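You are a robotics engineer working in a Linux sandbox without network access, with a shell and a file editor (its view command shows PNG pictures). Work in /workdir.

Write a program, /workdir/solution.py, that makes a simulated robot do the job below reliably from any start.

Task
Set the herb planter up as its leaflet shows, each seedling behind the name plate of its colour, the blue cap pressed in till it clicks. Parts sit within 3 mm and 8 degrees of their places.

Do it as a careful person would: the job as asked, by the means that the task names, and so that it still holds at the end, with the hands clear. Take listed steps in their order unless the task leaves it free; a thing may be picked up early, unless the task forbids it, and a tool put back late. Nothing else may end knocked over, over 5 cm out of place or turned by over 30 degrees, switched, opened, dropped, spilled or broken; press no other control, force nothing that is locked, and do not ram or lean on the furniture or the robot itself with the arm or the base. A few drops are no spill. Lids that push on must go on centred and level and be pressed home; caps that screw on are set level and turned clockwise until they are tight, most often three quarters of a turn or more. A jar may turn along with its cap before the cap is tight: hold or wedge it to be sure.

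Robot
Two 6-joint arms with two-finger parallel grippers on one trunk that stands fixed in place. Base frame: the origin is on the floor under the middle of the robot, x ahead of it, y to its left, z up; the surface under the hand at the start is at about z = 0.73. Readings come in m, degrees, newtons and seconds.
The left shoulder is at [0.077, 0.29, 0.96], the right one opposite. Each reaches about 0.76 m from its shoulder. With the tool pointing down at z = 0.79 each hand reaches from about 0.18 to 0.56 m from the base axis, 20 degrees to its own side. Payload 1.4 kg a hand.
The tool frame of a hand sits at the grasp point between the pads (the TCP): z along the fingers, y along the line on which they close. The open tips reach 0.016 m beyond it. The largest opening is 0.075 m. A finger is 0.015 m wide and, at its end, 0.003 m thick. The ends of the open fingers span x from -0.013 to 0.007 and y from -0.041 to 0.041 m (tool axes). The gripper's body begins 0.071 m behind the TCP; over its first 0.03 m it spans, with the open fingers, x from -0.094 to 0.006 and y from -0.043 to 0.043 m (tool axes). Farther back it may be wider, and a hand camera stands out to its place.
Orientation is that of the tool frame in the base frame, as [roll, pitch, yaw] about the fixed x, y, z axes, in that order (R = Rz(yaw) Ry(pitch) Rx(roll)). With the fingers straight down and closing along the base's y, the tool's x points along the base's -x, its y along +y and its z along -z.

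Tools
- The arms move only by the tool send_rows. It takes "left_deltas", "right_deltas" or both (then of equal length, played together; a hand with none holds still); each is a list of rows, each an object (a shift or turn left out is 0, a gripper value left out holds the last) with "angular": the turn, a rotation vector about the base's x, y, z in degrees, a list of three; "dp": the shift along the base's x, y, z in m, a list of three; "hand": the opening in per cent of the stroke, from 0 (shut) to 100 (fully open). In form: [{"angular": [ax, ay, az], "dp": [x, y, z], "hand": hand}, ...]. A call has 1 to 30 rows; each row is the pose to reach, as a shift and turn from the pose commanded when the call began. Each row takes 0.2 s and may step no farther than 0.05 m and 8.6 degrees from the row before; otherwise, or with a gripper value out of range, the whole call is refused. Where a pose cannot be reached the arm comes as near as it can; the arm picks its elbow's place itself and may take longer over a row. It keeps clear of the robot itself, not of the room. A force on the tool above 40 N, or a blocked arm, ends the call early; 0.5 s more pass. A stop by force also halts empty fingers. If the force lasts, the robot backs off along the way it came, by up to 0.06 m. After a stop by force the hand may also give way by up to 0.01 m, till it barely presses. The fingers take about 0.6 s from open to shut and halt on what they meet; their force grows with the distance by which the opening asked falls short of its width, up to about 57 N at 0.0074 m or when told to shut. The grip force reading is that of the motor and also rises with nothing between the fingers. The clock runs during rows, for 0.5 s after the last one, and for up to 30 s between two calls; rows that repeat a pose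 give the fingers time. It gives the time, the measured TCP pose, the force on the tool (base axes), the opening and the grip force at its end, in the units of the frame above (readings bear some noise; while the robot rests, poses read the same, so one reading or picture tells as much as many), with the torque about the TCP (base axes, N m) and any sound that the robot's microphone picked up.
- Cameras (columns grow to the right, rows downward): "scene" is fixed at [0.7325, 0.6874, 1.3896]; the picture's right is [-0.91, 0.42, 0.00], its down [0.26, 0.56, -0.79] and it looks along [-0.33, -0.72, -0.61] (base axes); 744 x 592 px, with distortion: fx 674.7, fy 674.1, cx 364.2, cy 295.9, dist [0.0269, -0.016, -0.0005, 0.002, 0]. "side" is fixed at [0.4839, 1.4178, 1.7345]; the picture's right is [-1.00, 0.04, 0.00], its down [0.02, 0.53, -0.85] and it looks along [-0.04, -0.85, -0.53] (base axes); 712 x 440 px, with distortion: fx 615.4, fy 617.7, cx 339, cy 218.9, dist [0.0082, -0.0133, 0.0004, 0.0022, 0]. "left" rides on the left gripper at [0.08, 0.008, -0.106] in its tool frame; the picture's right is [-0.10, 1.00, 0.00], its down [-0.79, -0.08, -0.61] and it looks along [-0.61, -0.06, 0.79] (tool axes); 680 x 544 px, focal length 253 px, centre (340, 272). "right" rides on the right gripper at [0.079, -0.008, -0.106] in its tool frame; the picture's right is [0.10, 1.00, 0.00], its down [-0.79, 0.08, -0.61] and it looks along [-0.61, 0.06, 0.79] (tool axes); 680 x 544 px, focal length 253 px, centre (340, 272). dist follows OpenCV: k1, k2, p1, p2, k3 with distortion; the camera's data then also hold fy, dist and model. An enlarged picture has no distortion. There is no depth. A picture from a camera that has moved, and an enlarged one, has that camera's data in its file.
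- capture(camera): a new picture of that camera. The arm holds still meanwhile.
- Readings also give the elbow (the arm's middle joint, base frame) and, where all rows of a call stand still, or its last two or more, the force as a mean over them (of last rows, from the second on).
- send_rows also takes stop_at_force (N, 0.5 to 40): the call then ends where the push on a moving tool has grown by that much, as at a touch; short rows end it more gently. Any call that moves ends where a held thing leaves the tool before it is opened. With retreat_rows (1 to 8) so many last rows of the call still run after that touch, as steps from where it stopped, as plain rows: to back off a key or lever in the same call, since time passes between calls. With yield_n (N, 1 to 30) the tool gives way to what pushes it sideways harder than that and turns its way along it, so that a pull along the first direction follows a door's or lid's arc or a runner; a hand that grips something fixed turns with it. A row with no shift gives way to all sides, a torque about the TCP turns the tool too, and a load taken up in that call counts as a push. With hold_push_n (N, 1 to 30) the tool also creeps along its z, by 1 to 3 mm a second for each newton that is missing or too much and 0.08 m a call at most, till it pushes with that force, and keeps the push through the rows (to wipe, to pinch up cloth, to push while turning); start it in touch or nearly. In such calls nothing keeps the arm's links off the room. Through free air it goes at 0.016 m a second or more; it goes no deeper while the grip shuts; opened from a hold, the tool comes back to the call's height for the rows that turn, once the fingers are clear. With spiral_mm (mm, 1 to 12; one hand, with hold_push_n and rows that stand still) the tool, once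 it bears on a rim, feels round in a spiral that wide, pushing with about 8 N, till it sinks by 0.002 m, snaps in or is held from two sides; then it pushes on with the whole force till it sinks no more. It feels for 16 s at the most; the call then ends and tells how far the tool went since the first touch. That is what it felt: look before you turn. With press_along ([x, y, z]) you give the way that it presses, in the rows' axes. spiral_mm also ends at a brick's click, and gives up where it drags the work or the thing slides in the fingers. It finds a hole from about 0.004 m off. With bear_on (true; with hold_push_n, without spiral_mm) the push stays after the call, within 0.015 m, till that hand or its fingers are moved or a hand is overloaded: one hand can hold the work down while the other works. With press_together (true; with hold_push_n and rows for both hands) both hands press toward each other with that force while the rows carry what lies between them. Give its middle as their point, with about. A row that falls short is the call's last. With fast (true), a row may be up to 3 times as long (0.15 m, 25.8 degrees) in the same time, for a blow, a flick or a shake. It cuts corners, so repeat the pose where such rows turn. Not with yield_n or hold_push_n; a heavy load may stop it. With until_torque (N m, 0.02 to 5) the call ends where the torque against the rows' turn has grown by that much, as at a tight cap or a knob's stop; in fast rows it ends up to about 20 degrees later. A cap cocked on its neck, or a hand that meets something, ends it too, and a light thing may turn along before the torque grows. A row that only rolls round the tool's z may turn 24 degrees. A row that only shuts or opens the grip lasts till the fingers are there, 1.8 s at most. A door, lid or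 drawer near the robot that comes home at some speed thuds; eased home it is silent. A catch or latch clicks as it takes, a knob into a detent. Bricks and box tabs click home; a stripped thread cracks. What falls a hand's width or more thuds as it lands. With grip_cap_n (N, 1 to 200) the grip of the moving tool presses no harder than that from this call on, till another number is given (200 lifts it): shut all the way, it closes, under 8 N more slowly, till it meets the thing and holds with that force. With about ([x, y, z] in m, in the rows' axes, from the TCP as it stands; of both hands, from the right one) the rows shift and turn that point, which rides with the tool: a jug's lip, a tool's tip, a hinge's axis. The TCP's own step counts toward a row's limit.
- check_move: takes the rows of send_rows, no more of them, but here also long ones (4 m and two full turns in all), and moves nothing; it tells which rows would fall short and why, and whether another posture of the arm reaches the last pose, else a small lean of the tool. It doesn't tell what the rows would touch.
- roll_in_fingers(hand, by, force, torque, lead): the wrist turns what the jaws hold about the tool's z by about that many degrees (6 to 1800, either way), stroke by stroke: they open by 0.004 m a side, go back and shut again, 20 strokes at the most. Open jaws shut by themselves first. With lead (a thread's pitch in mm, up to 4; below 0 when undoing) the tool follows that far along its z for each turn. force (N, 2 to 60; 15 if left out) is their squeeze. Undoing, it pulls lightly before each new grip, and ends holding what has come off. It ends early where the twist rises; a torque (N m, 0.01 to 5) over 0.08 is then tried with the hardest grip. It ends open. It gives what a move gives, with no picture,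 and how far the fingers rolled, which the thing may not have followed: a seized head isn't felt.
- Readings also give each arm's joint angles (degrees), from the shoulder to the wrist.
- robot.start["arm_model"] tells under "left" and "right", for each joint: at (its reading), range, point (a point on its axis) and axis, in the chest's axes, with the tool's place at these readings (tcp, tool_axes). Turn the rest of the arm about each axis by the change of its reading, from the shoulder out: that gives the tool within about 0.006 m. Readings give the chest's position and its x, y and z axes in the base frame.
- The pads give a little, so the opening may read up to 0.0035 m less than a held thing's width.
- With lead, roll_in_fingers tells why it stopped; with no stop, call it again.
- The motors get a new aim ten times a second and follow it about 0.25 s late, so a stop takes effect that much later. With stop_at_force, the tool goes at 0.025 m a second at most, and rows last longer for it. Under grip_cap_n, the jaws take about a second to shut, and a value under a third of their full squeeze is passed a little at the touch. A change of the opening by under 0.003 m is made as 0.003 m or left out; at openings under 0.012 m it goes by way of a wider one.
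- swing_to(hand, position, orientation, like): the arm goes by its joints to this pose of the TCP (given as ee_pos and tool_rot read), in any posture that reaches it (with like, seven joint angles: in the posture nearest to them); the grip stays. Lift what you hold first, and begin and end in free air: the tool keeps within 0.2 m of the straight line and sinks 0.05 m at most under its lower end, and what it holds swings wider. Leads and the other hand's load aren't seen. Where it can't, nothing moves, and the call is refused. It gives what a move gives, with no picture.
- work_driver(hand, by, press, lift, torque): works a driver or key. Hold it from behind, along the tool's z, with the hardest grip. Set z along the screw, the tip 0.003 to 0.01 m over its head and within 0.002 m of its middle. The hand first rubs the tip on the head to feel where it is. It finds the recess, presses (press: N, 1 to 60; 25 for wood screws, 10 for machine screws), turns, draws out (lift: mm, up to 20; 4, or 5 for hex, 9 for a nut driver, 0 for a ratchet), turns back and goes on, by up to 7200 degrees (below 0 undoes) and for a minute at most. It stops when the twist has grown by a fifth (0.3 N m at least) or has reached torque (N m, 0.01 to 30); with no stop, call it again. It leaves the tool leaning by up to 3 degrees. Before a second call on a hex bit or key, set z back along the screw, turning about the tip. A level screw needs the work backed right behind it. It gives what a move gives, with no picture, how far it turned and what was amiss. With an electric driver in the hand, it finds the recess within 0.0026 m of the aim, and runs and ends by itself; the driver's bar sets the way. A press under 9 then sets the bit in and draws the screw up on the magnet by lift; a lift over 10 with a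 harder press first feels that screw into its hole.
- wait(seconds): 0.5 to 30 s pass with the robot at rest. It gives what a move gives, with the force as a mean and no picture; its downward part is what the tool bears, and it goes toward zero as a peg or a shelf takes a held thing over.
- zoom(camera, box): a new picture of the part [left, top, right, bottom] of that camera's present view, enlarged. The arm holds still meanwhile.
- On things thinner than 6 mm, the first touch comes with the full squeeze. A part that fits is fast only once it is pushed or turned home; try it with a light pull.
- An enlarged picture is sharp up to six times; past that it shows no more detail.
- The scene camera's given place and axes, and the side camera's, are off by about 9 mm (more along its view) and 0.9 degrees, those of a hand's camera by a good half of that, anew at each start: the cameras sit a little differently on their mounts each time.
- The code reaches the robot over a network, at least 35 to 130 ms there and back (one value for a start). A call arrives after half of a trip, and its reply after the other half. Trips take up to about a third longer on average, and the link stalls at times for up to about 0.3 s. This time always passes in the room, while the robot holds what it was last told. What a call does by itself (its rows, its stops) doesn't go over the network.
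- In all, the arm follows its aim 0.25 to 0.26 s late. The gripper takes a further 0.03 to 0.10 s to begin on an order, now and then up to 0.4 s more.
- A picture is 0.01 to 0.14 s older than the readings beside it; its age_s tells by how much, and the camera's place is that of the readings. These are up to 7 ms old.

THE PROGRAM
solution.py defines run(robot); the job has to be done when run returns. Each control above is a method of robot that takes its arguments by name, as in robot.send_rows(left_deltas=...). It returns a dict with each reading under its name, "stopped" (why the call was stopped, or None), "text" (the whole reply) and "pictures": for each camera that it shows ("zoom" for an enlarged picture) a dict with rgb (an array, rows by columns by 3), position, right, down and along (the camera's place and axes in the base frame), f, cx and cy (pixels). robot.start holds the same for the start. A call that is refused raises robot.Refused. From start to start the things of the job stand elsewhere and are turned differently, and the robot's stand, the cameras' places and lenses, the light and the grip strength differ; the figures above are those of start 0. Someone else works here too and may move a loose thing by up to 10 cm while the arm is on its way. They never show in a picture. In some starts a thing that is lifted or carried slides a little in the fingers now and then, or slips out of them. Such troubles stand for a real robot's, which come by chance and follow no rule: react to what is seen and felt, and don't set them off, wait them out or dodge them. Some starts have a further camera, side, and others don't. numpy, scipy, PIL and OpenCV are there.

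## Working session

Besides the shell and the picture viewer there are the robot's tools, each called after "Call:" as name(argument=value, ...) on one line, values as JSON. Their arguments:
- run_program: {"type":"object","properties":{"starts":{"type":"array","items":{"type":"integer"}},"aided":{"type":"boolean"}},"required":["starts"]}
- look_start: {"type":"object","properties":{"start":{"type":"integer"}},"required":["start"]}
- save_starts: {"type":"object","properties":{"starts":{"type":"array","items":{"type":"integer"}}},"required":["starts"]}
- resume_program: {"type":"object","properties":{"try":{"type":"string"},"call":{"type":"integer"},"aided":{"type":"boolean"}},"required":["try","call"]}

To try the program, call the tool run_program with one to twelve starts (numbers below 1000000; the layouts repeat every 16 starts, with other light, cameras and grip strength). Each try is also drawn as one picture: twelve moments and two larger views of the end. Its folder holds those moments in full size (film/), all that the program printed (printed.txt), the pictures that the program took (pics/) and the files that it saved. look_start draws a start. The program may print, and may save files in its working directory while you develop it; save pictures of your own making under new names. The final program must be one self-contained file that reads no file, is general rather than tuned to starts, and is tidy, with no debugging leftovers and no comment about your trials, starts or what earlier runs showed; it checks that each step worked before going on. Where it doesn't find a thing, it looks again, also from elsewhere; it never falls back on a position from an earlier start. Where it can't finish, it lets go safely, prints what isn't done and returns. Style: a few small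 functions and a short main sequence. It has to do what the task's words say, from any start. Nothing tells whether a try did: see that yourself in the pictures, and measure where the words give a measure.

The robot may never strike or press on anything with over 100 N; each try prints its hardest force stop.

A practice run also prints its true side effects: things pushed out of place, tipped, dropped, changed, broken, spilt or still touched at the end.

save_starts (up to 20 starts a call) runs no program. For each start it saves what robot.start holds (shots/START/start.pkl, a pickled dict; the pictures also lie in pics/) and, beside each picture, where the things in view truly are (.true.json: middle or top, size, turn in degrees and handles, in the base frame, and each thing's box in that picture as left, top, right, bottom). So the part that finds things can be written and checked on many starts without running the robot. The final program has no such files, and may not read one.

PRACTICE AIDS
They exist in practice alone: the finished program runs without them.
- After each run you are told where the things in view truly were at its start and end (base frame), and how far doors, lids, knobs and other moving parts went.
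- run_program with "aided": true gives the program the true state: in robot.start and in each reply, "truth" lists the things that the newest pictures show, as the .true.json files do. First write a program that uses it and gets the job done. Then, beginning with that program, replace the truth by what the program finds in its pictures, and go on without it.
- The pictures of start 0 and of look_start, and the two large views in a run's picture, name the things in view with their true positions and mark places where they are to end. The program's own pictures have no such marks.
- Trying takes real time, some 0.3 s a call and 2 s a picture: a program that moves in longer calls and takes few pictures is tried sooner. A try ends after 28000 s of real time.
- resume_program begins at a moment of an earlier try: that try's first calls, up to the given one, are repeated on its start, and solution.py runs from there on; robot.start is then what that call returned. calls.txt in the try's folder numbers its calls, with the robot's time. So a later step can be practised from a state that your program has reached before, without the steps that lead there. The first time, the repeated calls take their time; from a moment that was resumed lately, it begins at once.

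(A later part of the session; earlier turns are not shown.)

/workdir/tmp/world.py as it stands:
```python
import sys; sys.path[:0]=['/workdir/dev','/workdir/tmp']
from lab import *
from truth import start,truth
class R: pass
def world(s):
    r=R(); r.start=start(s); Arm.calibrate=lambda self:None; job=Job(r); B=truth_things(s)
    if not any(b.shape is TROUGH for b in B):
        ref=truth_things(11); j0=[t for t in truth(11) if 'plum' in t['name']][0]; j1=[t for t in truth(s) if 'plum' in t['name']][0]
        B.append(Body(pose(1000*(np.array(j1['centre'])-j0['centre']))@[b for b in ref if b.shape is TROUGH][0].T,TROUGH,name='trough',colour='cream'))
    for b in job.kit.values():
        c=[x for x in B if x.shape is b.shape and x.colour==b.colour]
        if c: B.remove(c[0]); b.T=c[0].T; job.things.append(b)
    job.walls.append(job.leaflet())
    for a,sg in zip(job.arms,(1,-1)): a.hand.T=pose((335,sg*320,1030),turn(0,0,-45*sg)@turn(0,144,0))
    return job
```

```bash
cd /workdir; cat dev/p5_find.py dev/devlog.py dev/head.txt tmp/build.py tmp/lg.sh tmp/picof.py
```

```text
from p4_arm import *
# ---------------------------------------------------------------- finding things on the table

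HERBS = {"basil": "purple", "chives": "green", "thyme": "yellow"}
KIT = [("trough", TROUGH, "cream"), ("lid", LID, "wood"), ("rack", RACK, "wood"), ("cap", CAP, "blue"),
       ("dipstick", STICK, "red"), ("dipstick block", STAND, "wood"),
       *[(f"cup {k}", CUP, "black") for k in (1, 2, 3)],
       *[(f"{herb} seedling", POT, colour) for herb, colour in HERBS.items()],
       *[(f"{herb} plate", PLATE, colour) for herb, colour in HERBS.items()]]
MIDDLE = np.array([470, 0, 750.])


def table_slack(shape, shift=2):
    return shift * np.array([1, 1, 0, 0, 0, 0 if isinstance(shape, Lathe) else 70 / norm(shape.hi[:2] + 40)])


def places(body, kit, known):
    """Where such a thing can stand: rough poses, each with the shifts to try from it and their step."""
    rack, stick = kit["rack"], kit["dipstick"]
    if body.shape is PLATE:
        return [(raised(rack.world, 6), grid(range(-90, 91, 4), [0], [0]) @ rack.world[:3, :3].T, 4)] * (rack in known)
    if body.shape is STAND:
        return [(pose((*stick.world[:2, 3], TABLE), turn(0, 0, spin)), np.zeros((1, 3)), 4)
                for spin in range(0, 90, 10)] * (stick in known)
    spins, step = {TROUGH: (360, 9), LID: (360, 9), RACK: (180, 9)}.get(body.shape, (1, 4.5))
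    shifts = grid(*[np.arange(-90, 90, step)] * 2, [0])
    return [(pose((x, y, TABLE + 6 * (body.shape is STICK)), turn(0, 0, spin)), shifts, step)
            for x, y, spin in grid(range(220, 761, 180), range(-360, 361, 180), range(0, spins, 8))]


def scan(views, body, places, known):
    """The likeliest poses of the thing, from a coarse look at every place."""
    found = []
    for body.T, shifts, step in places:
        scores = []
        for view in views:
            back = inv(view.camera.world)
            Q, kinds = marks(view, body, None, 60)
            level = int(np.clip(np.log2(step * view.f / norm(put(back, body.T[:3, 3]))) - .5, 0, 4))
            evidence = view.evidence((Q + (shifts @ back[:3, :3].T)[:, None]).astype(np.float32), kinds, level)
            scores.append(np.sqrt(evidence[:, kinds < 8].mean(1) * (evidence[:, kinds >= 8].mean(1) + .02)))
        score = np.mean(scores, 0)
        found += [(score[k], pose(shifts[k]) @ body.T) for k in np.argsort(-score)[:3000 // len(places)]]
    picked = []
    for _, T in sorted(found, key=lambda entry: -entry[0]):
        if len(picked) < 8 and all(norm(T[:3, 3] - U[:3, 3]) > 25 or T[:3, 0] @ U[:3, 0] < .9 for U in picked):
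            picked += [] if taken(Body(T, body.shape), known) else [T]
    return picked


def rate(views, body, others):
    """The thing's certainty when each camera may give a little."""
    pairs = [(view, body) for view in views]
    with keeping(pairs):
        fit(pairs, others, (3, 2))
        return certainty(views, body, others)


def taken(body, known):
    """Whether the middle of the thing lies within a known one."""
    middle = put(body.world, (body.shape.lo + body.shape.hi) / 2)
    return any(box_dist(put(inv(b.world), middle), b.shape.lo, b.shape.hi) < 4 for b in known if b.shape is not STICK)


def find(views, body, kit, known):
    """Look for a thing all over the table, and add it to the known ones if it is there."""
    best, body.parent = (.7, None), None
    tried = []  #dbg
    for body.T in scan(views, body, places(body, kit, known), known):
        body.slack = table_slack(body.shape, 6)
        search([(view, body) for view in views], body, known)
        sure = rate(views, body, known)
        tried.append(f"{sure:.2f}@{body.T[0, 3]:.0f},{body.T[1, 3]:.0f}")  #dbg
        if sure > best[0] and not taken(body, known):
            best = sure, body.T
        if best[0] > .9:
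            break
    log("find", body.name, len(views), best[0], *tried)  #dbg
    if best[1] is not None:
        body.T, body.slack = best[1], table_slack(body.shape)
        known.append(body)


def adjust(views, known, anchors, shift=None):
    """Fit the cameras and all known things together. With a shift, things may move that far on the table."""
    slacks = {body: body.slack for body in known}
    for body in known:
        body.slack = table_slack(body.shape, shift) if shift else body.slack
    fit([(view, b) for view in views for b in known if not b.held], known, (4, 3, 3, 2, 2), anchors=anchors)
    for body, slack in slacks.items():
        body.slack = slack


def take_stock(sights, kit, known):
    """Bring the known things up to date from one new view of each eye."""
    first, anchors, views = not known, {eye.mover: eye.mover.T for eye, _ in sights}, []
    for eye, view in sights:
        if not known or eye.doubt <= 2 or eye.register(view, 1 + first):
            views.append(view)
            adjust(views, known, anchors, 40 * first)
        for body in kit.values():
            if first and len(known) < 7 and body not in known:
                find(views, body, kit, known)
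                adjust(views, known, anchors, 40)
    for body in [b for b in kit.values() if not b.held]:
        if body in known and not any(b.name and b not in known for b in body.chain()):
            if certainty(views, body, known) < .7:
                refind(views, body, body, 2 * body.slack, known)
            if not certainty(views, body, known) < .6:
                continue
        if body in known:
            log("lost", body.name, certainty(views, body, known))  #dbg
            known.remove(body)
        find(views, body, kit, known)
    adjust(views, known, anchors, 10 * first)
    for eye, view in sights:
        if view in views and known:
            eye.trust()
    snap(eye, views)  #dbg
import sys,numpy as np,cv2,time
np.set_printoptions(suppress=True,precision=1,linewidth=200)
_N=[0]; _F=[None]; T0=time.time()
def fmt(v): return f'{v:.2f}' if isinstance(v,(float,np.floating)) else str(v)
def log(*a,quiet=False):
    if quiet: return
    if _F[0] is None: _F[0]=open('log.txt','w')
    print(f'[{_N[0]} {time.time()-T0:.0f}s]',*map(fmt,a),file=_F[0],flush=True)
def brief(r):
    keep=[l for l in r['text'].split('\n') if not any(k in l for k in ('_ee_pos','_tool_rot','joint angles','_elbow','chest','_torque','clock','finger_gap','grasp_force','wrist_force','mean force','joints allow','stops so far'))]
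    return ' | '.join(keep)[:300]
def odd(r,options):
    if 'hold_push_n' not in options and (r['stopped'] or brief(r)): log('  !',r['stopped'],brief(r),[k for k in r if 'sound' in k])
def snap(arm,views):
    import dbg
    _N[0]+=1
    cv2.imwrite(f'o{_N[0]:03d}.jpg',montage([dbg.draw(v,arm.things,others=arm.things) for v in views]))
def montage(ims):
    ims=[cv2.copyMakeBorder(i[:544,:700],0,max(0,544-i.shape[0]),0,max(0,700-i.shape[1]),0) for i in ims]
    if len(ims)>4: ims=ims[1:]
    if len(ims)==3: ims.append(ims[0]*0)
    return np.hstack(ims) if len(ims)<3 else np.vstack([np.hstack(ims[:2]),np.hstack(ims[2:4])])
import pickle
class Counting:
    def __init__(self,robot,n=0): self._r,self.n,self.start,self.Refused=robot,n,robot.start,robot.Refused
    def __getattr__(self,k):
        f=getattr(self._r,k)
        def g(**kw):
            self.n+=1; return f(**kw)
        return g
def _shared():
    import p1_shapes as p
    return {k:getattr(p,k) for k in 'TROUGH LID RACK PLATE STAND CUP POT CAP STICK'.split()}
def checkpoint(job,name):
    r=job.arms[0].robot; sh={id(v):k for k,v in _shared().items()}; sh[id(r)]='robot'
    if getattr(checkpoint,'n',None)==r.n: return
    checkpoint.n=r.n
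    class P(pickle.Pickler):
        def persistent_id(self,o): return sh.get(id(o))
    for e in job.eyes: e.goal=None; e.wide.pyramid=[]; e.wide.soft=None; e.wide.rgb=None
    with open(f'cp{r.n}.pkl','wb') as f: P(f).dump(job)
    log('--- call',r.n,name)
def restore(path,robot):
    sh=_shared(); sh['robot']=robot
    class U(pickle.Unpickler):
        def persistent_load(self,k): return sh[k]
    return U(open(path,'rb')).load()
"""Sets up the herb planter in the leaflet's order: name plates, lid, cap, dipstick, cups and seedlings.

The parts are found by fitting their shapes to the cameras' pictures. The same fits tell where the hands
truly are, so each part is picked and placed by sight, eased into its seat by touch and looked at again.
"""
import re,sys
out=[]
for f in 'p1_shapes p2_fit p3_reach p4_arm p5_find p6_job'.split():
    L=[l for l in open(f'/workdir/dev/{f}.py').read().split('\n') if not l.rstrip().endswith('#dbg') and not re.match(r'from p\d_',l)]
    out.append('\n'.join(L).strip('\n'))
head=open('/workdir/dev/head.txt').read()
open(sys.argv[1] if len(sys.argv)>1 else '/workdir/solution.py','w').write(head+'\n\n\n'.join(out)+'\n')
#!/bin/bash
# usage: lg.sh run [from-pattern] [lines]
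grep -v " find \|--- call\|refind\|moving\|register" /workdir/runs/$1/log.txt | sed -n "/${2:-.}/,\$p" | cut -c1-${4:-170} | head -${3:-50}
import glob,sys,cv2,numpy as np
def picof(run,call):
    L=[l.split() for l in open(f'/workdir/runs/{run}/calls.txt')]
    P=[p for p in sorted(glob.glob(f'/workdir/runs/{run}/pics/*.png')) if not p.split('/')[-1].startswith('000')]
    C=[int(l[0]) for l in L if l[3] in ('zoom','capture')]
    return P[min(k for k,c in enumerate(C) if c>=call)]
def capture_before(run,call):
    L=[l.split() for l in open(f'/workdir/runs/{run}/calls.txt')]
    return max(int(l[0]) for l in L if l[3]=='capture' and int(l[0])<=call)
if __name__=='__main__':
    ims=[]
    for a in sys.argv[2:]:
        run,call=a.split(':'); p=picof(run,int(call)); print(p); im=cv2.imread(p)[:544,:680]; ims.append(cv2.copyMakeBorder((255*(im/255.)**.7).astype(np.uint8),0,544-im.shape[0],0,680-im.shape[1],0))
    cv2.imwrite(sys.argv[1],np.hstack(ims))
```

```bash
cd /workdir; rm dev/limit.txt; cat tmp/t_noose.py; cat tmp/sub.py
```

```text
from world import *
import os; os.chdir('/workdir/tmp/a')
for s in map(int,sys.argv[1:]):
    job=world(s)
    for h in HERBS:
        pot=job.kit[h+' seedling']; d=distance(pot.world[:3,3],job.arms)
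        if d>660:
            t0=time.time(); c=job.pick_cost(pot,pot.world); print(s,h,round(d),'cost',round(c,1),end=' ')
            if not job.in_reach(pot):
                r=job.noose(pot)
                if r:
                    seat,pull,costs=r; lid=job.kit['lid']; T=pot.world@seat; print('pull',pull.round(),'to',(pot.world[:3,3]+pull).round(),'spin',angles(T)[2].round(),'cost',costs.min().round(1),'pick',job.pick_cost(pot,pose(pull)@pot.world).round(1),end=' ')
                    rests=job.rests(lid); m=next_move(lid,T,[T for T,_ in rests],job.arms,job.bodies(),costs)
                    if m: print(m[0].name,m[2][:3,3].round(),m[3] is T,m[0].stance(m[3]@m[4]).round(),leeway(m[0].stance(m[3]@m[4])),end=' ')
            print(f'{time.time()-t0:.0f}s')
                
    im=np.full((900,900,3),255,np.uint8); px=lambda P: np.int32(np.c_[450-P[:,1]*1.2,1100-P[:,0]*1.2])
    def dots(P,c):
        for p in px(P): cv2.circle(im,tuple(map(int,p)),1,c,-1)
    for b in job.things: dots(put(b.world,b.shape.edges(np.array([0,0,1000.]))[:,:3]),(0,0,0))
    pot=job.kit["chives seedling"]
    if r:
        seat,pull,costs=r; T=pot.world@seat
        for sh,c in ((0,(0,0,255)),(1,(0,150,255))): dots(put(pose(sh*pull)@T,LID.lines[:,:3]),c)
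        pot.T=pose(pull)@pot.T
        for p,h,seat in job.steps()[:10]: p.T=h.world@seat
        m=next_move(pot,job.kit['cup 2'].world@job.steps()[10][2],[T for T,_ in job.rests(pot)],job.arms,job.bodies()); print(m[0].name,m[0].stance(pot.world@m[2]).round())
        dots(put(pot.world@m[2],Hand(56).skin),(255,0,0)); dots(put(pot.world,POT.skin),(0,180,0))
    cv2.imwrite(f'/workdir/tmp/m{s}.png',im[100:800,100:850])
def sub(f,*pairs):
    f='/workdir/dev/'+f; s=open(f).read()
    for a,b in pairs:
        assert a in s,(f,a)
        s=s.replace(a,b)
    open(f,'w').write(s)
def cut(f,a,b,new):
    f='/workdir/dev/'+f; s=open(f).read(); i=s.index(a); j=s.index(b,i+1) if b else len(s)
    open(f,'w').write(s[:i]+new+s[j:])
```

Call:
run_program(starts=[147,149,143,138])

```text
start 147: the program ran to its end; ended at 1170 s after 1049 calls; force stops 0; side effects: none; picture: runs/030_start147/film.png
truly, at the start (base frame, m): planter lid middle [0.583, 0.15, 0.738], turned -46.0 degrees; growing cup middle [0.295, 0.153, 0.752], turned -88.0 degrees; basil seedling middle [0.712, -0.113, 0.772], turned -75.0 degrees; basil name plate middle [0.467, -0.103, 0.754], turned -45.0 degrees; growing cup middle [0.413, 0.315, 0.752], turned -113.0 degrees; chives seedling middle [0.753, -0.066, 0.772], turned -87.0 degrees; chives name plate middle [0.361, 0.003, 0.754], turned -45.0 degrees; growing cup middle [0.739, 0.132, 0.752], turned 137.0 degrees; thyme seedling middle [0.609, -0.131, 0.772], turned -30.0 degrees; thyme name plate middle [0.414, -0.05, 0.754], turned -45.0 degrees; dipstick middle [0.521, -0.165, 0.77], turned -30.0 degrees; filler cap middle [0.52, -0.082, 0.74], turned -34.0 degrees; plum jar middle [0.187, 0.265, 0.753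], turned -63.0 degrees; lemon jar middle [0.247, 0.325, 0.753], turned -45.0 degrees; label rack middle [0.414, -0.05, 0.738], turned -45.0 degrees; planter trough middle [0.52, 0.04, 0.761], turned -45.0 degrees
truly, at the end (base frame, m): planter lid middle [0.654, -0.013, 0.793], turned -42.0 degrees; growing cup middle [0.633, 0.005, 0.787], turned -123.0 degrees; basil seedling middle [0.758, -0.129, 0.772], turned -11.0 degrees; basil name plate middle [0.55, 0.009, 0.761], turned -43.0 degrees; growing cup middle [0.586, 0.049, 0.787], turned -149.0 degrees; chives seedling middle [0.795, -0.087, 0.772], turned -94.0 degrees; chives name plate middle [0.598, -0.034, 0.756], turned -42.0 degrees; growing cup middle [0.681, -0.037, 0.787], turned 137.0 degrees; thyme seedling middle [0.61, -0.167, 0.746], turned -132.0 degrees; thyme name plate middle [0.644, -0.077, 0.756], turned -42.0 degrees; dipstick middle [0.739, -0.091, 0.783], turned -52.0 degrees; filler cap middle [0.717, -0.071, 0.804], turned -45.0 degrees; plum jar middle [0.187, 0.265, 0.753], turned -63.0 degrees; lemon jar middle [0.247, 0.325, 0.753], turned -45.0 degrees; fig jar middle [0.308, 0.385, 0.753], turned -27.0 degrees; label rack middle [0.415, -0.049, 0.738], turned -44.0 degrees
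Looking again, as the arm did not get where it was sent.
Looking again, as the chives seedling is not where it was.
Looking again, as the chives seedling cannot be drawn nearer.
Looking again, as the chives seedling cannot be drawn nearer.
Looking again, as the chives seedling cannot be drawn nearer.
Looking again, as the chives seedling cannot be drawn nearer.
Looking again, as the lid is not where it was put.
Looking again, as the fingers missed the basil seedling.
Looking again, as the basil seedling is out of reach.
Looking again, as the basil seedling is out of reach.
Looking again, as the basil seedling is out of reach.
Looking again, as the basil seedling is out of reach.
Looking again, as the basil seedling is out of reach.
Looking again, as the basil seedling is out of reach.
Looking again, as the basil seedling is out of reach.
Looking again, as the basil seedling is out of reach.
Not seen in place: basil plate, basil seedling, chives seedling, thyme seedling.

start 149: the program ran to its end; ended at 872 s after 729 calls; force stops 0; side effects: none; picture: runs/030_start149/film.png
truly, at the start (base frame, m): planter lid middle [0.488, 0.14, 0.738], turned -136.0 degrees; growing cup middle [0.32, -0.002, 0.752], turned -160.0 degrees; basil seedling middle [0.702, -0.198, 0.772], turned -37.0 degrees; basil name plate middle [0.509, -0.192, 0.754], turned -41.0 degrees; growing cup middle [0.48, 0.243, 0.752], turned -37.0 degrees; chives seedling middle [0.786, -0.102, 0.772], turned -20.0 degrees; chives name plate middle [0.396, -0.093, 0.754], turned -41.0 degrees; growing cup middle [0.359, 0.132, 0.752], turned 147.0 degrees; thyme seedling middle [0.656, -0.238, 0.772], turned -130.0 degrees; thyme name plate middle [0.453, -0.143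, 0.754], turned -41.0 degrees; dipstick middle [0.546, -0.275, 0.77], turned -62.0 degrees; filler cap middle [0.622, -0.324, 0.74], turned -32.0 degrees; plum jar middle [0.223, 0.159, 0.753], turned -63.0 degrees; lemon jar middle [0.283, 0.219, 0.753], turned -45.0 degrees; fig jar middle [0.343, 0.279, 0.753], turned -27.0 degrees; cherry jar middle [0.163, 0.219, 0.753], turned -72.0 degrees
truly, at the end (base frame, m): planter lid middle [0.666, -0.045, 0.793], turned 141.0 degrees; growing cup middle [0.32, -0.002, 0.752], turned -160.0 degrees; basil seedling middle [0.719, -0.205, 0.772], turned -74.0 degrees; basil name plate middle [0.538, -0.049, 0.736], turned -50.0 degrees; growing cup middle [0.48, 0.243, 0.752], turned -37.0 degrees; chives seedling middle [0.803, -0.09, 0.772], turned -2.0 degrees; chives name plate middle [0.609, -0.069, 0.756], turned -39.0 degrees; growing cup middle [0.359, 0.132, 0.752], turned 147.0 degrees; thyme seedling middle [0.656, -0.238, 0.772], turned -130.0 degrees; thyme name plate middle [0.66, -0.11, 0.756], turned -39.0 degrees; dipstick middle [0.546, -0.275, 0.77], turned -62.0 degrees; filler cap middle [0.622, -0.324, 0.74], turned -32.0 degrees; lemon jar middle [0.283, 0.219, 0.753], turned -45.0 degrees; plum jar middle [0.223, 0.159, 0.753], turned -63.0 degrees; fig jar middle [0.343, 0.279, 0.753], turned -27.0 degrees; apricot jar middle [0.223, 0.279, 0.753], turned -54.0 degrees
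Looking again, as the chives seedling is not where it was.
Looking again, as the chives seedling cannot be drawn nearer.
Looking again, as the chives seedling cannot be drawn nearer.
Looking again, as the chives seedling cannot be drawn nearer.
Looking again, as the chives seedling cannot be drawn nearer.
Looking again, as the chives seedling cannot be drawn nearer.
Looking again, as the chives seedling cannot be drawn nearer.
Looking again, as the lid is out of reach.
Looking again, as the lid is out of reach.
Looking again, as the lid is out of reach.
Looking again, as the lid is out of reach.
Looking again, as the lid is out of reach.
Looking again, as the lid is out of reach.
Looking again, as the lid is out of reach.
Looking again, as the lid is out of reach.
Looking again, as the lid is out of reach.
Not seen in place: basil plate, lid, cap, dipstick, cup 1, cup 2, cup 3, basil seedling, chives seedling, thyme seedling.

start 143: the program ran to its end; ended at 750 s after 667 calls; force stops 0; side effects: none; picture: runs/030_start143/film.png
truly, at the start (base frame, m): planter lid middle [0.593, -0.086, 0.738], turned -144.0 degrees; growing cup middle [0.541, 0.181, 0.752], turned 42.0 degrees; basil seedling middle [0.32, -0.205, 0.772], turned -107.0 degrees; basil name plate middle [0.355, 0.014, 0.754], turned -126.0 degrees; growing cup middle [0.773, 0.079, 0.752], turned -21.0 degrees; chives seedling middle [0.388, -0.218, 0.772], turned 148.0 degrees; chives name plate middle [0.442, 0.136, 0.754], turned -126.0 degrees; growing cup middle [0.606, 0.213, 0.752], turned 44.0 degrees; thyme seedling middle [0.301, -0.119, 0.772], turned -156.0 degrees; thyme name plate middle [0.398, 0.075, 0.754], turned -126.0 degrees; dipstick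 middle [0.288, -0.032, 0.77], turned -137.0 degrees; filler cap middle [0.225, -0.115, 0.74], turned -26.0 degrees; dipstick block middle [0.288, -0.032, 0.744], turned -137.0 degrees; planter trough middle [0.464, -0.026, 0.761], turned -135.0 degrees; label rack middle [0.398, 0.075, 0.738], turned -126.0 degrees; wooden tray middle [0.17, -0.339, 0.747], turned -135.0 degrees
truly, at the end (base frame, m): planter lid middle [0.474, -0.036, 0.793], turned -135.0 degrees; growing cup middle [0.54, 0.03, 0.787], turned 29.0 degrees; basil seedling middle [0.32, -0.205, 0.772], turned -107.0 degrees; basil name plate middle [0.501, 0.067, 0.756], turned -136.0 degrees; growing cup middle [0.819, 0.078, 0.752], turned -72.0 degrees; chives seedling middle [0.388, -0.218, 0.772], turned 148.0 degrees; chives name plate middle [0.456, 0.023, 0.756], turned -135.0 degrees; growing cup middle [0.606, 0.213, 0.752], turned 44.0 degrees; thyme seedling middle [0.301, -0.119, 0.772], turned -156.0 degrees; thyme name plate middle [0.41, -0.023, 0.756], turned -135.0 degrees; dipstick middle [0.392, -0.118, 0.783], turned -149.0 degrees; filler cap middle [0.413, -0.097, 0.804], turned -87.0 degrees; dipstick block middle [0.29, -0.031, 0.744], turned -137.0 degrees; label rack middle [0.399, 0.075, 0.738], turned -126.0 degrees; wooden tray middle [0.17, -0.339, 0.747], turned -135.0 degrees; planter trough middle [0.464, -0.026, 0.761], turned -135.0 degrees
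Looking again, as the lid slipped out of the fingers.
Looking again, as the fingers missed the cup 2.
Looking again, as the cup 2 is not to be seen.
Looking again, as the cup 2 is not to be seen.
Looking again, as the cup 2 is not to be seen.
Looking again, as the cup 2 is not to be seen.
Looking again, as the cup 2 is not to be seen.
Looking again, as the cup 2 is not to be seen.
Looking again, as the cup 2 is not to be seen.
Looking again, as the cup 2 is not to be seen.
Not seen in place: cup 2, cup 3, basil seedling, chives seedling, thyme seedling.

start 138: the program ran to its end; ended at 635 s after 665 calls; force stops 0; side effects: none; picture: runs/030_start138/film.png
truly, at the start (base frame, m): planter lid middle [0.672, 0.112, 0.738], turned 135.0 degrees; growing cup middle [0.265, 0.153, 0.752], turned -84.0 degrees; basil seedling middle [0.702, -0.122, 0.772], turned 90.0 degrees; basil name plate middle [0.441, -0.088, 0.754], turned -62.0 degrees; growing cup middle [0.376, 0.159, 0.752], turned -45.0 degrees; chives seedling middle [0.718, -0.027, 0.772], turned -141.0 degrees; chives name plate middle [0.371, 0.044, 0.754], turned -62.0 degrees; growing cup middle [0.396, 0.291, 0.752], turned 10.0 degrees; thyme seedling middle [0.624, -0.107, 0.772], turned 152.0 degrees; thyme name plate middle [0.406, -0.022, 0.754], turned -62.0 degrees; dipstick middle [0.538, -0.114, 0.77], turned -75.0 degrees; filler cap middle [0.593, -0.222, 0.74], turned -19.0 degrees; plum jar middle [0.187, 0.265, 0.753], turned -63.0 degrees; lemon jar middle [0.247, 0.325, 0.753], turned -45.0 degrees; label rack middle [0.406, -0.022, 0.738], turned -62.0 degrees; fig jar middle [0.308, 0.385, 0.753], turned -27.0 degrees
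truly, at the end (base frame, m): planter lid middle [0.532, 0.05, 0.793], turned -45.0 degrees; growing cup middle [0.558, 0.024, 0.787], turned -35.0 degrees; basil seedling middle [0.467, 0.114, 0.811], turned 127.0 degrees; basil name plate middle [0.428, 0.076, 0.756], turned -44.0 degrees; growing cup middle [0.512, 0.069, 0.787], turned -69.0 degrees; chives seedling middle [0.512, 0.068, 0.811], turned -123.0 degrees; chives name plate middle [0.473, 0.031, 0.756], turned -44.0 degrees; growing cup middle [0.466, 0.115, 0.787], turned -38.0 degrees; thyme seedling middle [0.559, 0.025, 0.811], turned 164.0 degrees; thyme name plate middle [0.518, -0.015, 0.756], turned -45.0 degrees; dipstick middle [0.613, -0.032, 0.783], turned -75.0 degrees; filler cap middle [0.593, -0.011, 0.804], turned 5.0 degrees; address label middle [0.368, 0.495, 0.805], turned -45.0 degrees; fig jar middle [0.308, 0.385, 0.753], turned -27.0 degrees; lemon jar middle [0.247, 0.325, 0.753], turned -45.0 degrees; lime jar middle [0.247, 0.445, 0.753], turned -36.0 degrees
The planter is set up.
```

```bash
cd /workdir; tmp/lg.sh 030_start147 "lid " 45 190; echo ------; tmp/lg.sh 030_start149 "lid " 30 190
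```

```text
[6 86s] slid down -1 [19.  -0.3  4.5]
[6 87s] slid on [22.1  0.1  2.8] [-21.5   0.    9.2]
[6 89s] slid on [22.1  0.3  2.9] [-21.4   0.7   9.4]
[6 90s] slid on [22.  -1.   3.5] [-21.5  -0.6   9.9]
[6 91s] slid in [21.9 -0.4  0.1] [-21.7  -0.1   6. ]
[6 92s] lower 0.00 [ 0.6 -0.7  0.1  0.1  0.1  0.3]
[6 94s]   ! None left hand out of reach, approached as far as the arm can: row 1 (row 1: the arm can't take that pose from this posture; short by 0.0 m and 3.0 degrees) []
[7 100s] placed [104. 107. 100.  69.  94.] [-0.7  0.3 -0.   0.2 -0.4  0.5]
[7 101s] chives plate left final width 4 depth 10 [-45.3 440.  -17.3 170.9  -1.8  -0. ] [-34.1 509.3 -15.3 171.1   0.1  10.7]
[8 105s] pick 2 1.02 [ 0.1 -3.3 45.8 -0.6 -0.1 -1.2] [ 0.6 -2.4 -2.8 -1.1  1.8  0.4]
[9 109s] pick 2 1.00 [-1.9  5.5 -0.6  0.8  0.5  0.5] [ 0.7 -2.8 -3.2 -1.   1.8  0.4]
[10 113s] pick 2 1.05 [ 0.6  0.3  1.1 -0.   0.6  0. ] [ 0.8 -2.6 -2.4 -0.8  1.9  0.4]
[10 115s] held 3.00 1.04 [-0.1  0.1 -0.   0.2  0.1  0.2]
[11 125s] hover [-1.9  0.5 23.5 -0.  -0.6  0.6] 1.12 [ 94. 103.  51.  75.  64.] [ 0.2  0.2 -1.1 -0.   0.4 -0.1]
[12 133s] hover [ 0.1 -0.7 -0.6  0.1  0.2 -0.9] 1.10 [84. 99. 89. 64. 72.] [ 0.4  0.1 -1.1  0.   0.2  0.4]
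[12 135s] slid down 1 [19.6 -1.3  8.8]
[12 138s] slid sway [18.1 -1.3  8.6]
[13 145s] hover [ 1.4 -0.   8.1 -0.2 -0.  -0.3] 1.09 [ 97. 100. 100.  79.  76.] [ 0.5  0.1 -1.5 -0.1  0.1  0.5]
[14 152s] hover [-1.6  0.6  2.3  0.2  0.  -0.3] 1.10 [ 91. 101.  94.  81.  74.] [ 0.6  0.1 -1.5  0.1  0.3  0.5]
[15 159s] hover [-0.7 -0.2  0.4  0.   0.5  0.1] 1.11 [ 93. 101. 103.  72.  63.] [ 0.7  0.1 -1.5  0.1 -0.3  0.4]
[15 161s] slid down 1 [17.4  0.3  4.4]
[15 163s] slid on [17.7 -1.1  4.1] [-25.7  -1.3  11.2]
[15 165s] slid on [18.6 -0.5  4.2] [-24.8  -0.7  11.2]
[15 166s] slid on [23.   0.   4.1] [-20.6  -0.1  10.4]
[15 168s] slid in [23.4  0.3  3. ] [-20.3   0.2   8.3]
[15 170s] slid in [23.7 -0.1  0. ] [-20.   -0.2   5.2]
[15 171s] lower 0.00 [-1.9  0.5  0.2  0.1  0.3 -0.3]
[16 178s] placed [104. 107.  84.  86. 100.] [ 0.1  0.6 -0.3  0.4 -1.   0.2]
[16 178s] thyme plate left final width 4 depth 10 [-45.3 468.4 -15.6 156.   -1.9   0. ] [-34.6 526.2 -13.6 156.4   2.6   9.7]
[17 183s] pick 2 1.01 [-2.5 -0.9 49.9  0.2  0.4 -1.5] [ 0.6 -1.8 -2.7 -0.8  2.   0.7]
[18 186s] pick 2 1.00 [ 2.1  2.4  3.5 -0.1 -0.2  0.4] [ 0.8 -1.8 -1.4 -0.6  1.9  0.4]
[19 190s] pick 2 1.04 [-0.3  0.4 -0.5  0.1 -0.1  0. ] [ 0.9 -2.3 -2.  -0.8  2.1  0.6]
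[19 193s] held 3.00 0.90 [-0.   0.4 -0.  -0.3  0.  -0.4]
[20 204s] hover [-1.9 -0.7 20.8 -0.2  0.4 -0.4] 1.02 [ 88. 102.  81.  75.  65.] [-0.4  0.4 -0.5  0.2 -0.5 -0.1]
[21 212s] hover [-1.5  0.8  0.7 -0.1 -0.1 -0.9] 1.03 [101.  95.  97.  70.  76.] [-0.3  0.1 -0.4  0.  -0.2  0.6]
[22 221s] hover [ 1.9 -0.5 -0.7  0.1 -0.1 -0.1] 1.02 [ 93.  96. 104.  77.  71.] [-0.2  0.1 -0.5  0.2 -0.1  0.6]
[22 223s] slid down 1 [20.4 -0.7  5.6]
[22 225s] slid on [21.5 -0.9  1.9] [-22.   -1.    8.2]
[22 226s] slid on [22.1 -0.7  4.5] [-21.4  -0.8  11.1]
[22 227s] slid on [22.2 -0.7  5.9] [-21.3  -0.7  12.5]
[22 229s] slid in [23.2 -0.7  4.9] [-20.5  -0.7  10.5]
[22 231s] slid in [22.6 -0.6 -0.2] [-21.1  -0.6   4.9]
[22 232s] lower 0.00 [-0.4  0.4  0.3  0.1  0.1  0.1]
[23 239s] placed [104. 106.  82.  87. 104.] [-0.5  0.1 -0.5  0.2 -0.6  0.8]
[23 247s] lid left rest width 22 depth 7 [-16.8 478.3 -34.4 167.7 -23.4 -58. ] [-21.5 525.3  20.4 157.7   8.   21.6]
------
[6 88s] slid down 1 [18.8 -0.2  6.9]
[6 89s] slid on [21.8 -0.5  4.1] [-21.7  -0.8  10.5]
[6 90s] slid on [22.4 -0.3  4.1] [-21.1  -0.6  10.5]
[6 92s] slid on [22.9 -0.3  4. ] [-20.6  -0.5  10.5]
[6 93s] slid in [25.3 -0.5  0. ] [-18.4  -0.4   5.2]
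[6 94s] lower 0.00 [-1.5  2.3  0.3  0.6  0.3 -1. ]
[7 101s] placed [ 88. 107.  nan  84. 100.] [ 0.4  0.1  0.2  0.   0.  -0.7]
[7 101s] chives plate right final width 4 depth 10 [ 29.3 411.  -14.6 180.6   8.9  68.5] [ 24.8 517.7 -12.6 180.4   8.9  67.1]
[8 106s] pick 2 1.00 [-4.1  4.1 50.5  0.4  1.4  0. ] [ 1.  -7.6 -0.2 -3.1  0.2  3.3]
[9 110s] pick 2 0.97 [ 1.7 -0.6  3.  -0.1 -0.7 -0.4] [ 0.9 -8.6  0.4 -3.4  0.3  3.2]
[10 113s] pick 2 1.01 [ 1.8  0.8  0.6 -0.1 -0.5  0.4] [ 0.9 -8.6  0.4 -3.5  0.3  3.2]
[10 116s] held 3.10 1.02 [-0.   1.3 -0.   0.2 -0.   0.3]
[11 126s] hover [-2.7  4.9 18.7 -0.1  0.   0.2] 1.09 [102. 106.  89.  88.  99.] [ 0.3  1.4 -0.8 -0.1 -0.1  0.2]
[12 134s] hover [-1.  -0.9  0.8 -0.1  0.3  0.4] 1.08 [101. 106.  76.  93.  88.] [ 0.2  1.2 -0.5 -0.1 -0.1  0. ]
[13 141s] hover [ 0.9 -0.2 -0.3  0.2 -0.  -0.4] 1.12 [ 76. 106.  69.  95.  85.] [ 0.1  1.3 -0.3  0.  -0.  -0. ]
[13 143s] slid down 1 [19.3 -0.3  4.4]
[13 145s] slid on [22.2 -0.3  3.4] [-21.3  -0.5   9.6]
[13 146s] slid on [23.8 -0.2  2.7] [-19.8  -0.5   8.9]
[13 148s] slid in [23.8 -0.6  1.9] [-19.9  -0.6   7.5]
[13 149s] slid in [23.7 -0.9 -0.9] [-20.   -0.8   4.3]
[13 151s] lower 0.00 [-0.2  2.7  0.1  0.4 -0.1 -0.4]
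[14 157s] placed [102. 107.  61. 100. 101.] [ 0.8  0.  -0.3  1.1 -0.   0.2]
[14 157s] thyme plate right final width 4 depth 10 [ 25.4 421.8 -16.3 173.6  22.7  63. ] [ 23.  525.3 -14.3 173.8  22.8  63.7]
[15 162s] pick 2 1.04 [-2.9  1.4 51.7  0.4  1.1  1. ] [ 0.8 -7.5  0.5 -3.   0.2  3.1]
[16 165s] pick 2 1.02 [ 2.5 -1.4  4.7 -0.4 -1.2 -1.1] [ 0.8 -8.6  1.3 -3.4  0.2  3. ]
[17 169s] pick 2 0.94 [ 0.5  0.1 -0.5  0.1  0.2  0.7] [ 0.8 -8.6  1.4 -3.3  0.2  3. ]
[17 172s] held 3.10 1.04 [-0.1 -0.  -0.   0.4 -0.1 -0.4]
[18 182s] hover [-1.3  2.4 19.1 -0.4  0.3 -0.4] 1.06 [103. 102.  95.  86.  95.] [ 0.5 -0.3 -1.4 -0.  -0.4 -0. ]
[19 191s] hover [-0.4  1.4 -1.   0.2  0.3  0.1] 1.11 [102. 101.  97.  81.  92.] [ 0.6 -0.3 -1.3 -0.1 -0.6  0. ]
[20 201s] hover [-0.6 -0.2  0.8  0.1 -0.6  0.2] 1.09 [ 97.  98. 103.  91.  96.] [ 0.4 -0.3 -1.5 -0.1 -0.  -0.3]
```

View /workdir/runs/030_start147/film.png

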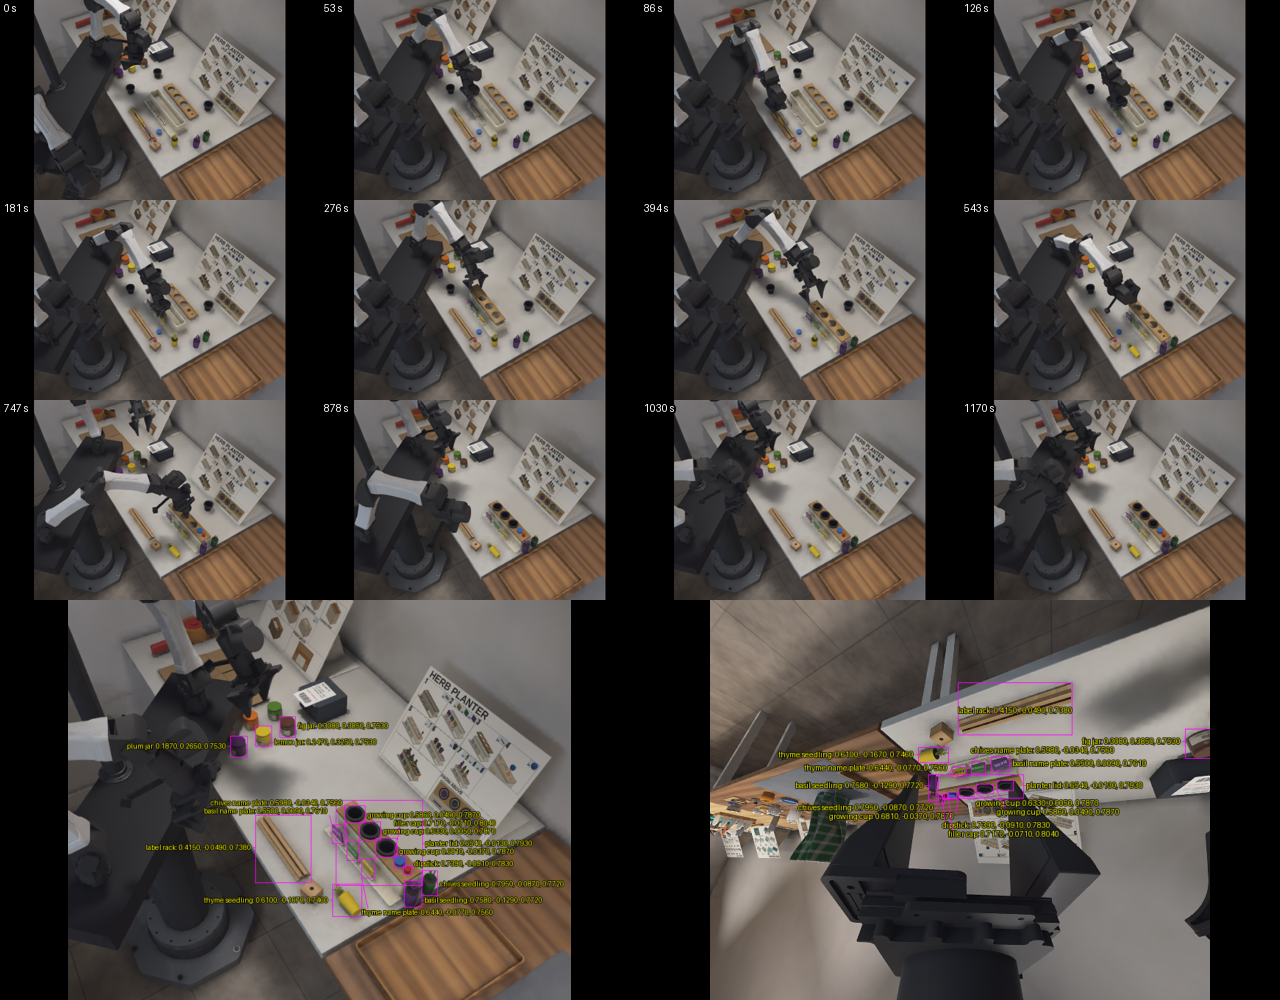

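```bash
cd /workdir; tmp/lg.sh 030_start147 "\] lid " 32 230; echo ------; tmp/lg.sh 030_start149 "\] lid " 26 230
```

```text
[23 247s] lid left rest width 22 depth 7 [-16.8 478.3 -34.4 167.7 -23.4 -58. ] [-21.5 525.3  20.4 157.7   8.   21.6]
[24 256s] pick 2 1.08 [-1.   1.7 54.8 -1.3  0.5 -0.2] [ 1.2 -3.   0.4 -1.4  2.8  0.6]
[25 260s] pick 2 1.05 [-0.5 -0.5 -1.5  0.2 -0.3  0.1] [ 1.1 -3.5  0.6 -1.4  2.6  0.5]
[25 263s] held 20.30 1.01 [-0.2 -0.7 -0.1  0.6 -0.2  0.3]
[26 275s] hover [ 0.5  0.4 19.2 -0.1  0.3  1.6] 1.16 [109. 109.  99.  95. 106.] [ 0.3 -1.7 -0.7 -0.2 -0.3 -0.3]
[27 287s] hover [-0.3 -1.5 -1.2 -0.1  0.2 -0.7] 1.11 [107. 103. 103.  97. 108.] [ 0.3 -1.7 -0.6 -0.2 -0.2 -0.3]
[27 289s] lower 0.00 [-0.6 -0.4  1.   0.2  0.3 -0.2]
[28 296s] placed [108. 106. 103. 103. 108.] [ 0.1 -0.5 -0.   0.  -0.  -0.2]
[28 304s] lid left final width 58 depth 7 [-47.7 512.3  10.1 182.2 -38.2 -92.6] [-19.3 548.3 -40.7 148.8  14.6  24. ]
[29 313s] pick 2 1.08 [-3.1 -0.9 46.2 -0.7 -0.   0.3] [ 0.8 -1.1 -3.7 -1.   2.1  0.2]
[30 317s] pick 2 1.08 [-0.4  1.8 -0.2  0.3  0.6  0.1] [ 0.9 -1.4 -3.9 -1.   2.1  0.3]
[30 321s] held 57.40 1.08 [ 0.5  2.   0.4  0.4 -1.3  0.7]
[30 325s]   ! None left hand out of reach, approached as far as the arm can: row 4 (row 4: joint 4 at its end (1 is at the shoulder); short by 0.025 m and 2.0 degrees) []
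[30 325s] TROUBLE the arm did not get where it was sent
[32 349s] hover [ 1.2  4.7 14.7 -0.8 -0.6 -1.1] 1.15 [108. 102. 106. 108. 108.] [ 0.3  2.1  1.1  0.3 -1.3  0.8]
[33 358s] hover [-0.5 -0.4 -0.5 -0.3 -0.  -0.1] 1.19 [108. 103. 108. 107. 109.] [ 0.3  2.1  1.1  0.4 -1.2  0.7]
[33 360s] lower 0.00 [ 0.4  0.5  0.7 -0.   0.1  0.5]
[34 368s] placed [106. 102. 107. 105. 109.] [-0.5 -0.1 -0.  -0.  -0.   0.2]
[34 376s] lid left final width 58 depth 7 [-21.3 376.3   8.  147.6  11.9  19.4] [-19.  547.8 -42.8 148.9  14.9  24.2]
[35 382s] pick 2 1.04 [-2.1 -0.  46.   0.   0.6  0.3] [ 0.7 -2.8  0.8 -1.   2.3  0.8]
[36 386s] pick 2 1.08 [-0.8  0.6  3.5  0.1 -0.4 -0.5] [ 0.8 -3.5  1.2 -1.2  2.   0.5]
[37 390s] pick 2 1.08 [-0.2  1.  -0.2 -0.2 -0.  -0.1] [ 0.8 -3.7  1.3 -1.2  2.   0.5]
[37 393s] held 57.80 1.06 [-0.1  0.9 -0.1  0.1  0.1  0.1]
[38 407s] hover [ 13.   16.8  -3.7   2.7 -13.4  -3.1] 0.17 [100. 102. 103.  92. 108.] [-1.8  0.7  1.   0.7 12.3  0.6]
[38 407s] TROUBLE the chives seedling is not where it was
[38 420s] lost trough 0.14
[38 439s] lost basil seedling 0.53
[38 440s] lost chives seedling 0.09
[40 466s] hover [ 2.1  0.9  3.7 -0.5 -7.2  0.4] 1.11 [108. 109.  53.  41.  49.] [-0.9  0.7 -0.4  0.9 19.5  0.1]
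[40 470s] lower 0.00 [-1.1  2.1  0.3  0.6  0.5  0.5]
[40 476s] realign [103.  99.  95.]
[41 477s] placed [108. 102. 107. 104. 110.] [ 0.1  0.7  0.  -0.  -0.  -0.1]
------
[21 227s] lid left rest width 58 depth 7 [-30.  423.2 -41.6 166.9 -36.3 -69.7] [-34.4 538.8  13.2 142.8   4.7   9.9]
[22 239s] pick 2 1.04 [-1.7  9.9 47.8  0.2  1.1 -0.6] [ 1.7  0.7 -3.5  1.2  2.1  0.7]
[23 243s] pick 2 1.03 [ 0.4  0.9 -1.   0.3  0.   0.2] [ 1.7  1.5 -3.6  1.5  2.1  0.6]
[23 246s] held 57.10 1.02 [ 0.1 -0.8 -0.1 -0.1 -0.1  0.2]
[24 262s] hover [ 5.3  1.8 12.7  1.1 -1.3  1. ] 1.23 [101.  90. 100.  97. 107.] [ 0.1 -0.8 -0.2 -0.1 -0.   0.1]
[25 271s] hover [-0.9  1.6  1.7  0.1  0.3 -1.1] 1.26 [102.  97. 102.  95. 109.] [ 0.  -0.8 -0.1 -0.  -0.1  0.1]
[25 273s] lower 0.00 [ 0.7 -0.7  1.3 -0.5 -0.2 -0.1]
[26 282s] placed [102. 106. 105.  98. 108.] [-0.4  0.3 -0.   0.   0.   0.1]
[26 293s] lid left final width 58 depth 7 [-33.3 466.9   9.8 136.9   6.2   9.8] [-27.2 586.3 -41.  136.6   4.5   7.7]
[27 301s] pick 2 1.04 [-1.6  2.8 47.   0.6  0.4 -0.1] [ 1.7  2.1 -6.5  2.8  2.4  0.2]
[28 304s] pick 2 1.05 [ 0.3 -0.7  3.8 -0.6 -0.4 -0.3] [ 1.7  1.5 -5.3  2.7  2.4  0.1]
[29 308s] pick 2 1.06 [-0.4 -0.1 -0.8  0.2  0.1  0.3] [ 1.7  1.2 -5.7  2.6  2.4  0.2]
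[29 311s] held 57.70 1.06 [-0.2  0.4 -0.1  0.2 -0.  -0.1]
[30 326s] hover [11.4 15.4 10.5 -0.1 -7.3 -0.9] 0.19 [ 93. 103. 100. 106. 103.] [-1.9  0.3  0.5  0.   8.7  0.3]
[30 326s] TROUBLE the chives seedling is not where it was
[30 341s] lost trough 0.27
[30 360s] lost basil plate 0.34
[34 417s] hover [ 0.6 15.   8.6  1.  -0.7  0.4] 1.23 [ 94. 100. 104. 101. 103.] [-1.3  0.2 -0.3 -0.1  8.8  0.1]
[35 426s] hover [-1.2  1.3  1.6  0.3  0.4 -0.3] 1.26 [ 95. 102. 101. 103. 108.] [-1.2  0.1 -0.3 -0.1  8.7  0.2]
[35 428s] lower 0.00 [ 0.5  0.1  0.8 -0.   0.1  0.1]
[36 435s] placed [104. 103. 106.  92. 108.] [-0.4 -0.1 -0.   0.  -0.   0.1]
[36 437s] TROUBLE the chives seedling cannot be drawn nearer
[39 474s] TROUBLE the chives seedling cannot be drawn nearer
[42 509s] TROUBLE the chives seedling cannot be drawn nearer
[45 544s] TROUBLE the chives seedling cannot be drawn nearer
[48 577s] TROUBLE the chives seedling cannot be drawn nearer
```

```bash
cd /workdir; ls runs/030_start149 | head -70 | tr '\n' ' '; python3 -c "
import cv2,numpy as np
a=cv2.imread('runs/030_start149/o030.jpg'); print(a.shape); cv2.imwrite('tmp/v.jpg',a)"
```

```text
calls.txt cp122.pkl cp177.pkl cp18.pkl cp220.pkl cp275.pkl cp300.pkl cp333.pkl cp360.pkl cp390.pkl cp421.pkl cp447.pkl cp474.pkl cp501.pkl cp530.pkl cp559.pkl cp587.pkl cp615.pkl cp644.pkl cp671.pkl cp69.pkl cp699.pkl film film.png log.txt o001.jpg o002.jpg o003.jpg o004.jpg o005.jpg o006.jpg o007.jpg o008.jpg o009.jpg o010.jpg o011.jpg o012.jpg o013.jpg o014.jpg o015.jpg o016.jpg o017.jpg o018.jpg o019.jpg o020.jpg o021.jpg o022.jpg o023.jpg o024.jpg o025.jpg o026.jpg o027.jpg o028.jpg o029.jpg o030.jpg o031.jpg o032.jpg o033.jpg o034.jpg o035.jpg o036.jpg o037.jpg o038.jpg o039.jpg o040.jpg o041.jpg o042.jpg o043.jpg o044.jpg o045.jpg (1088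, 1400, 3)
```

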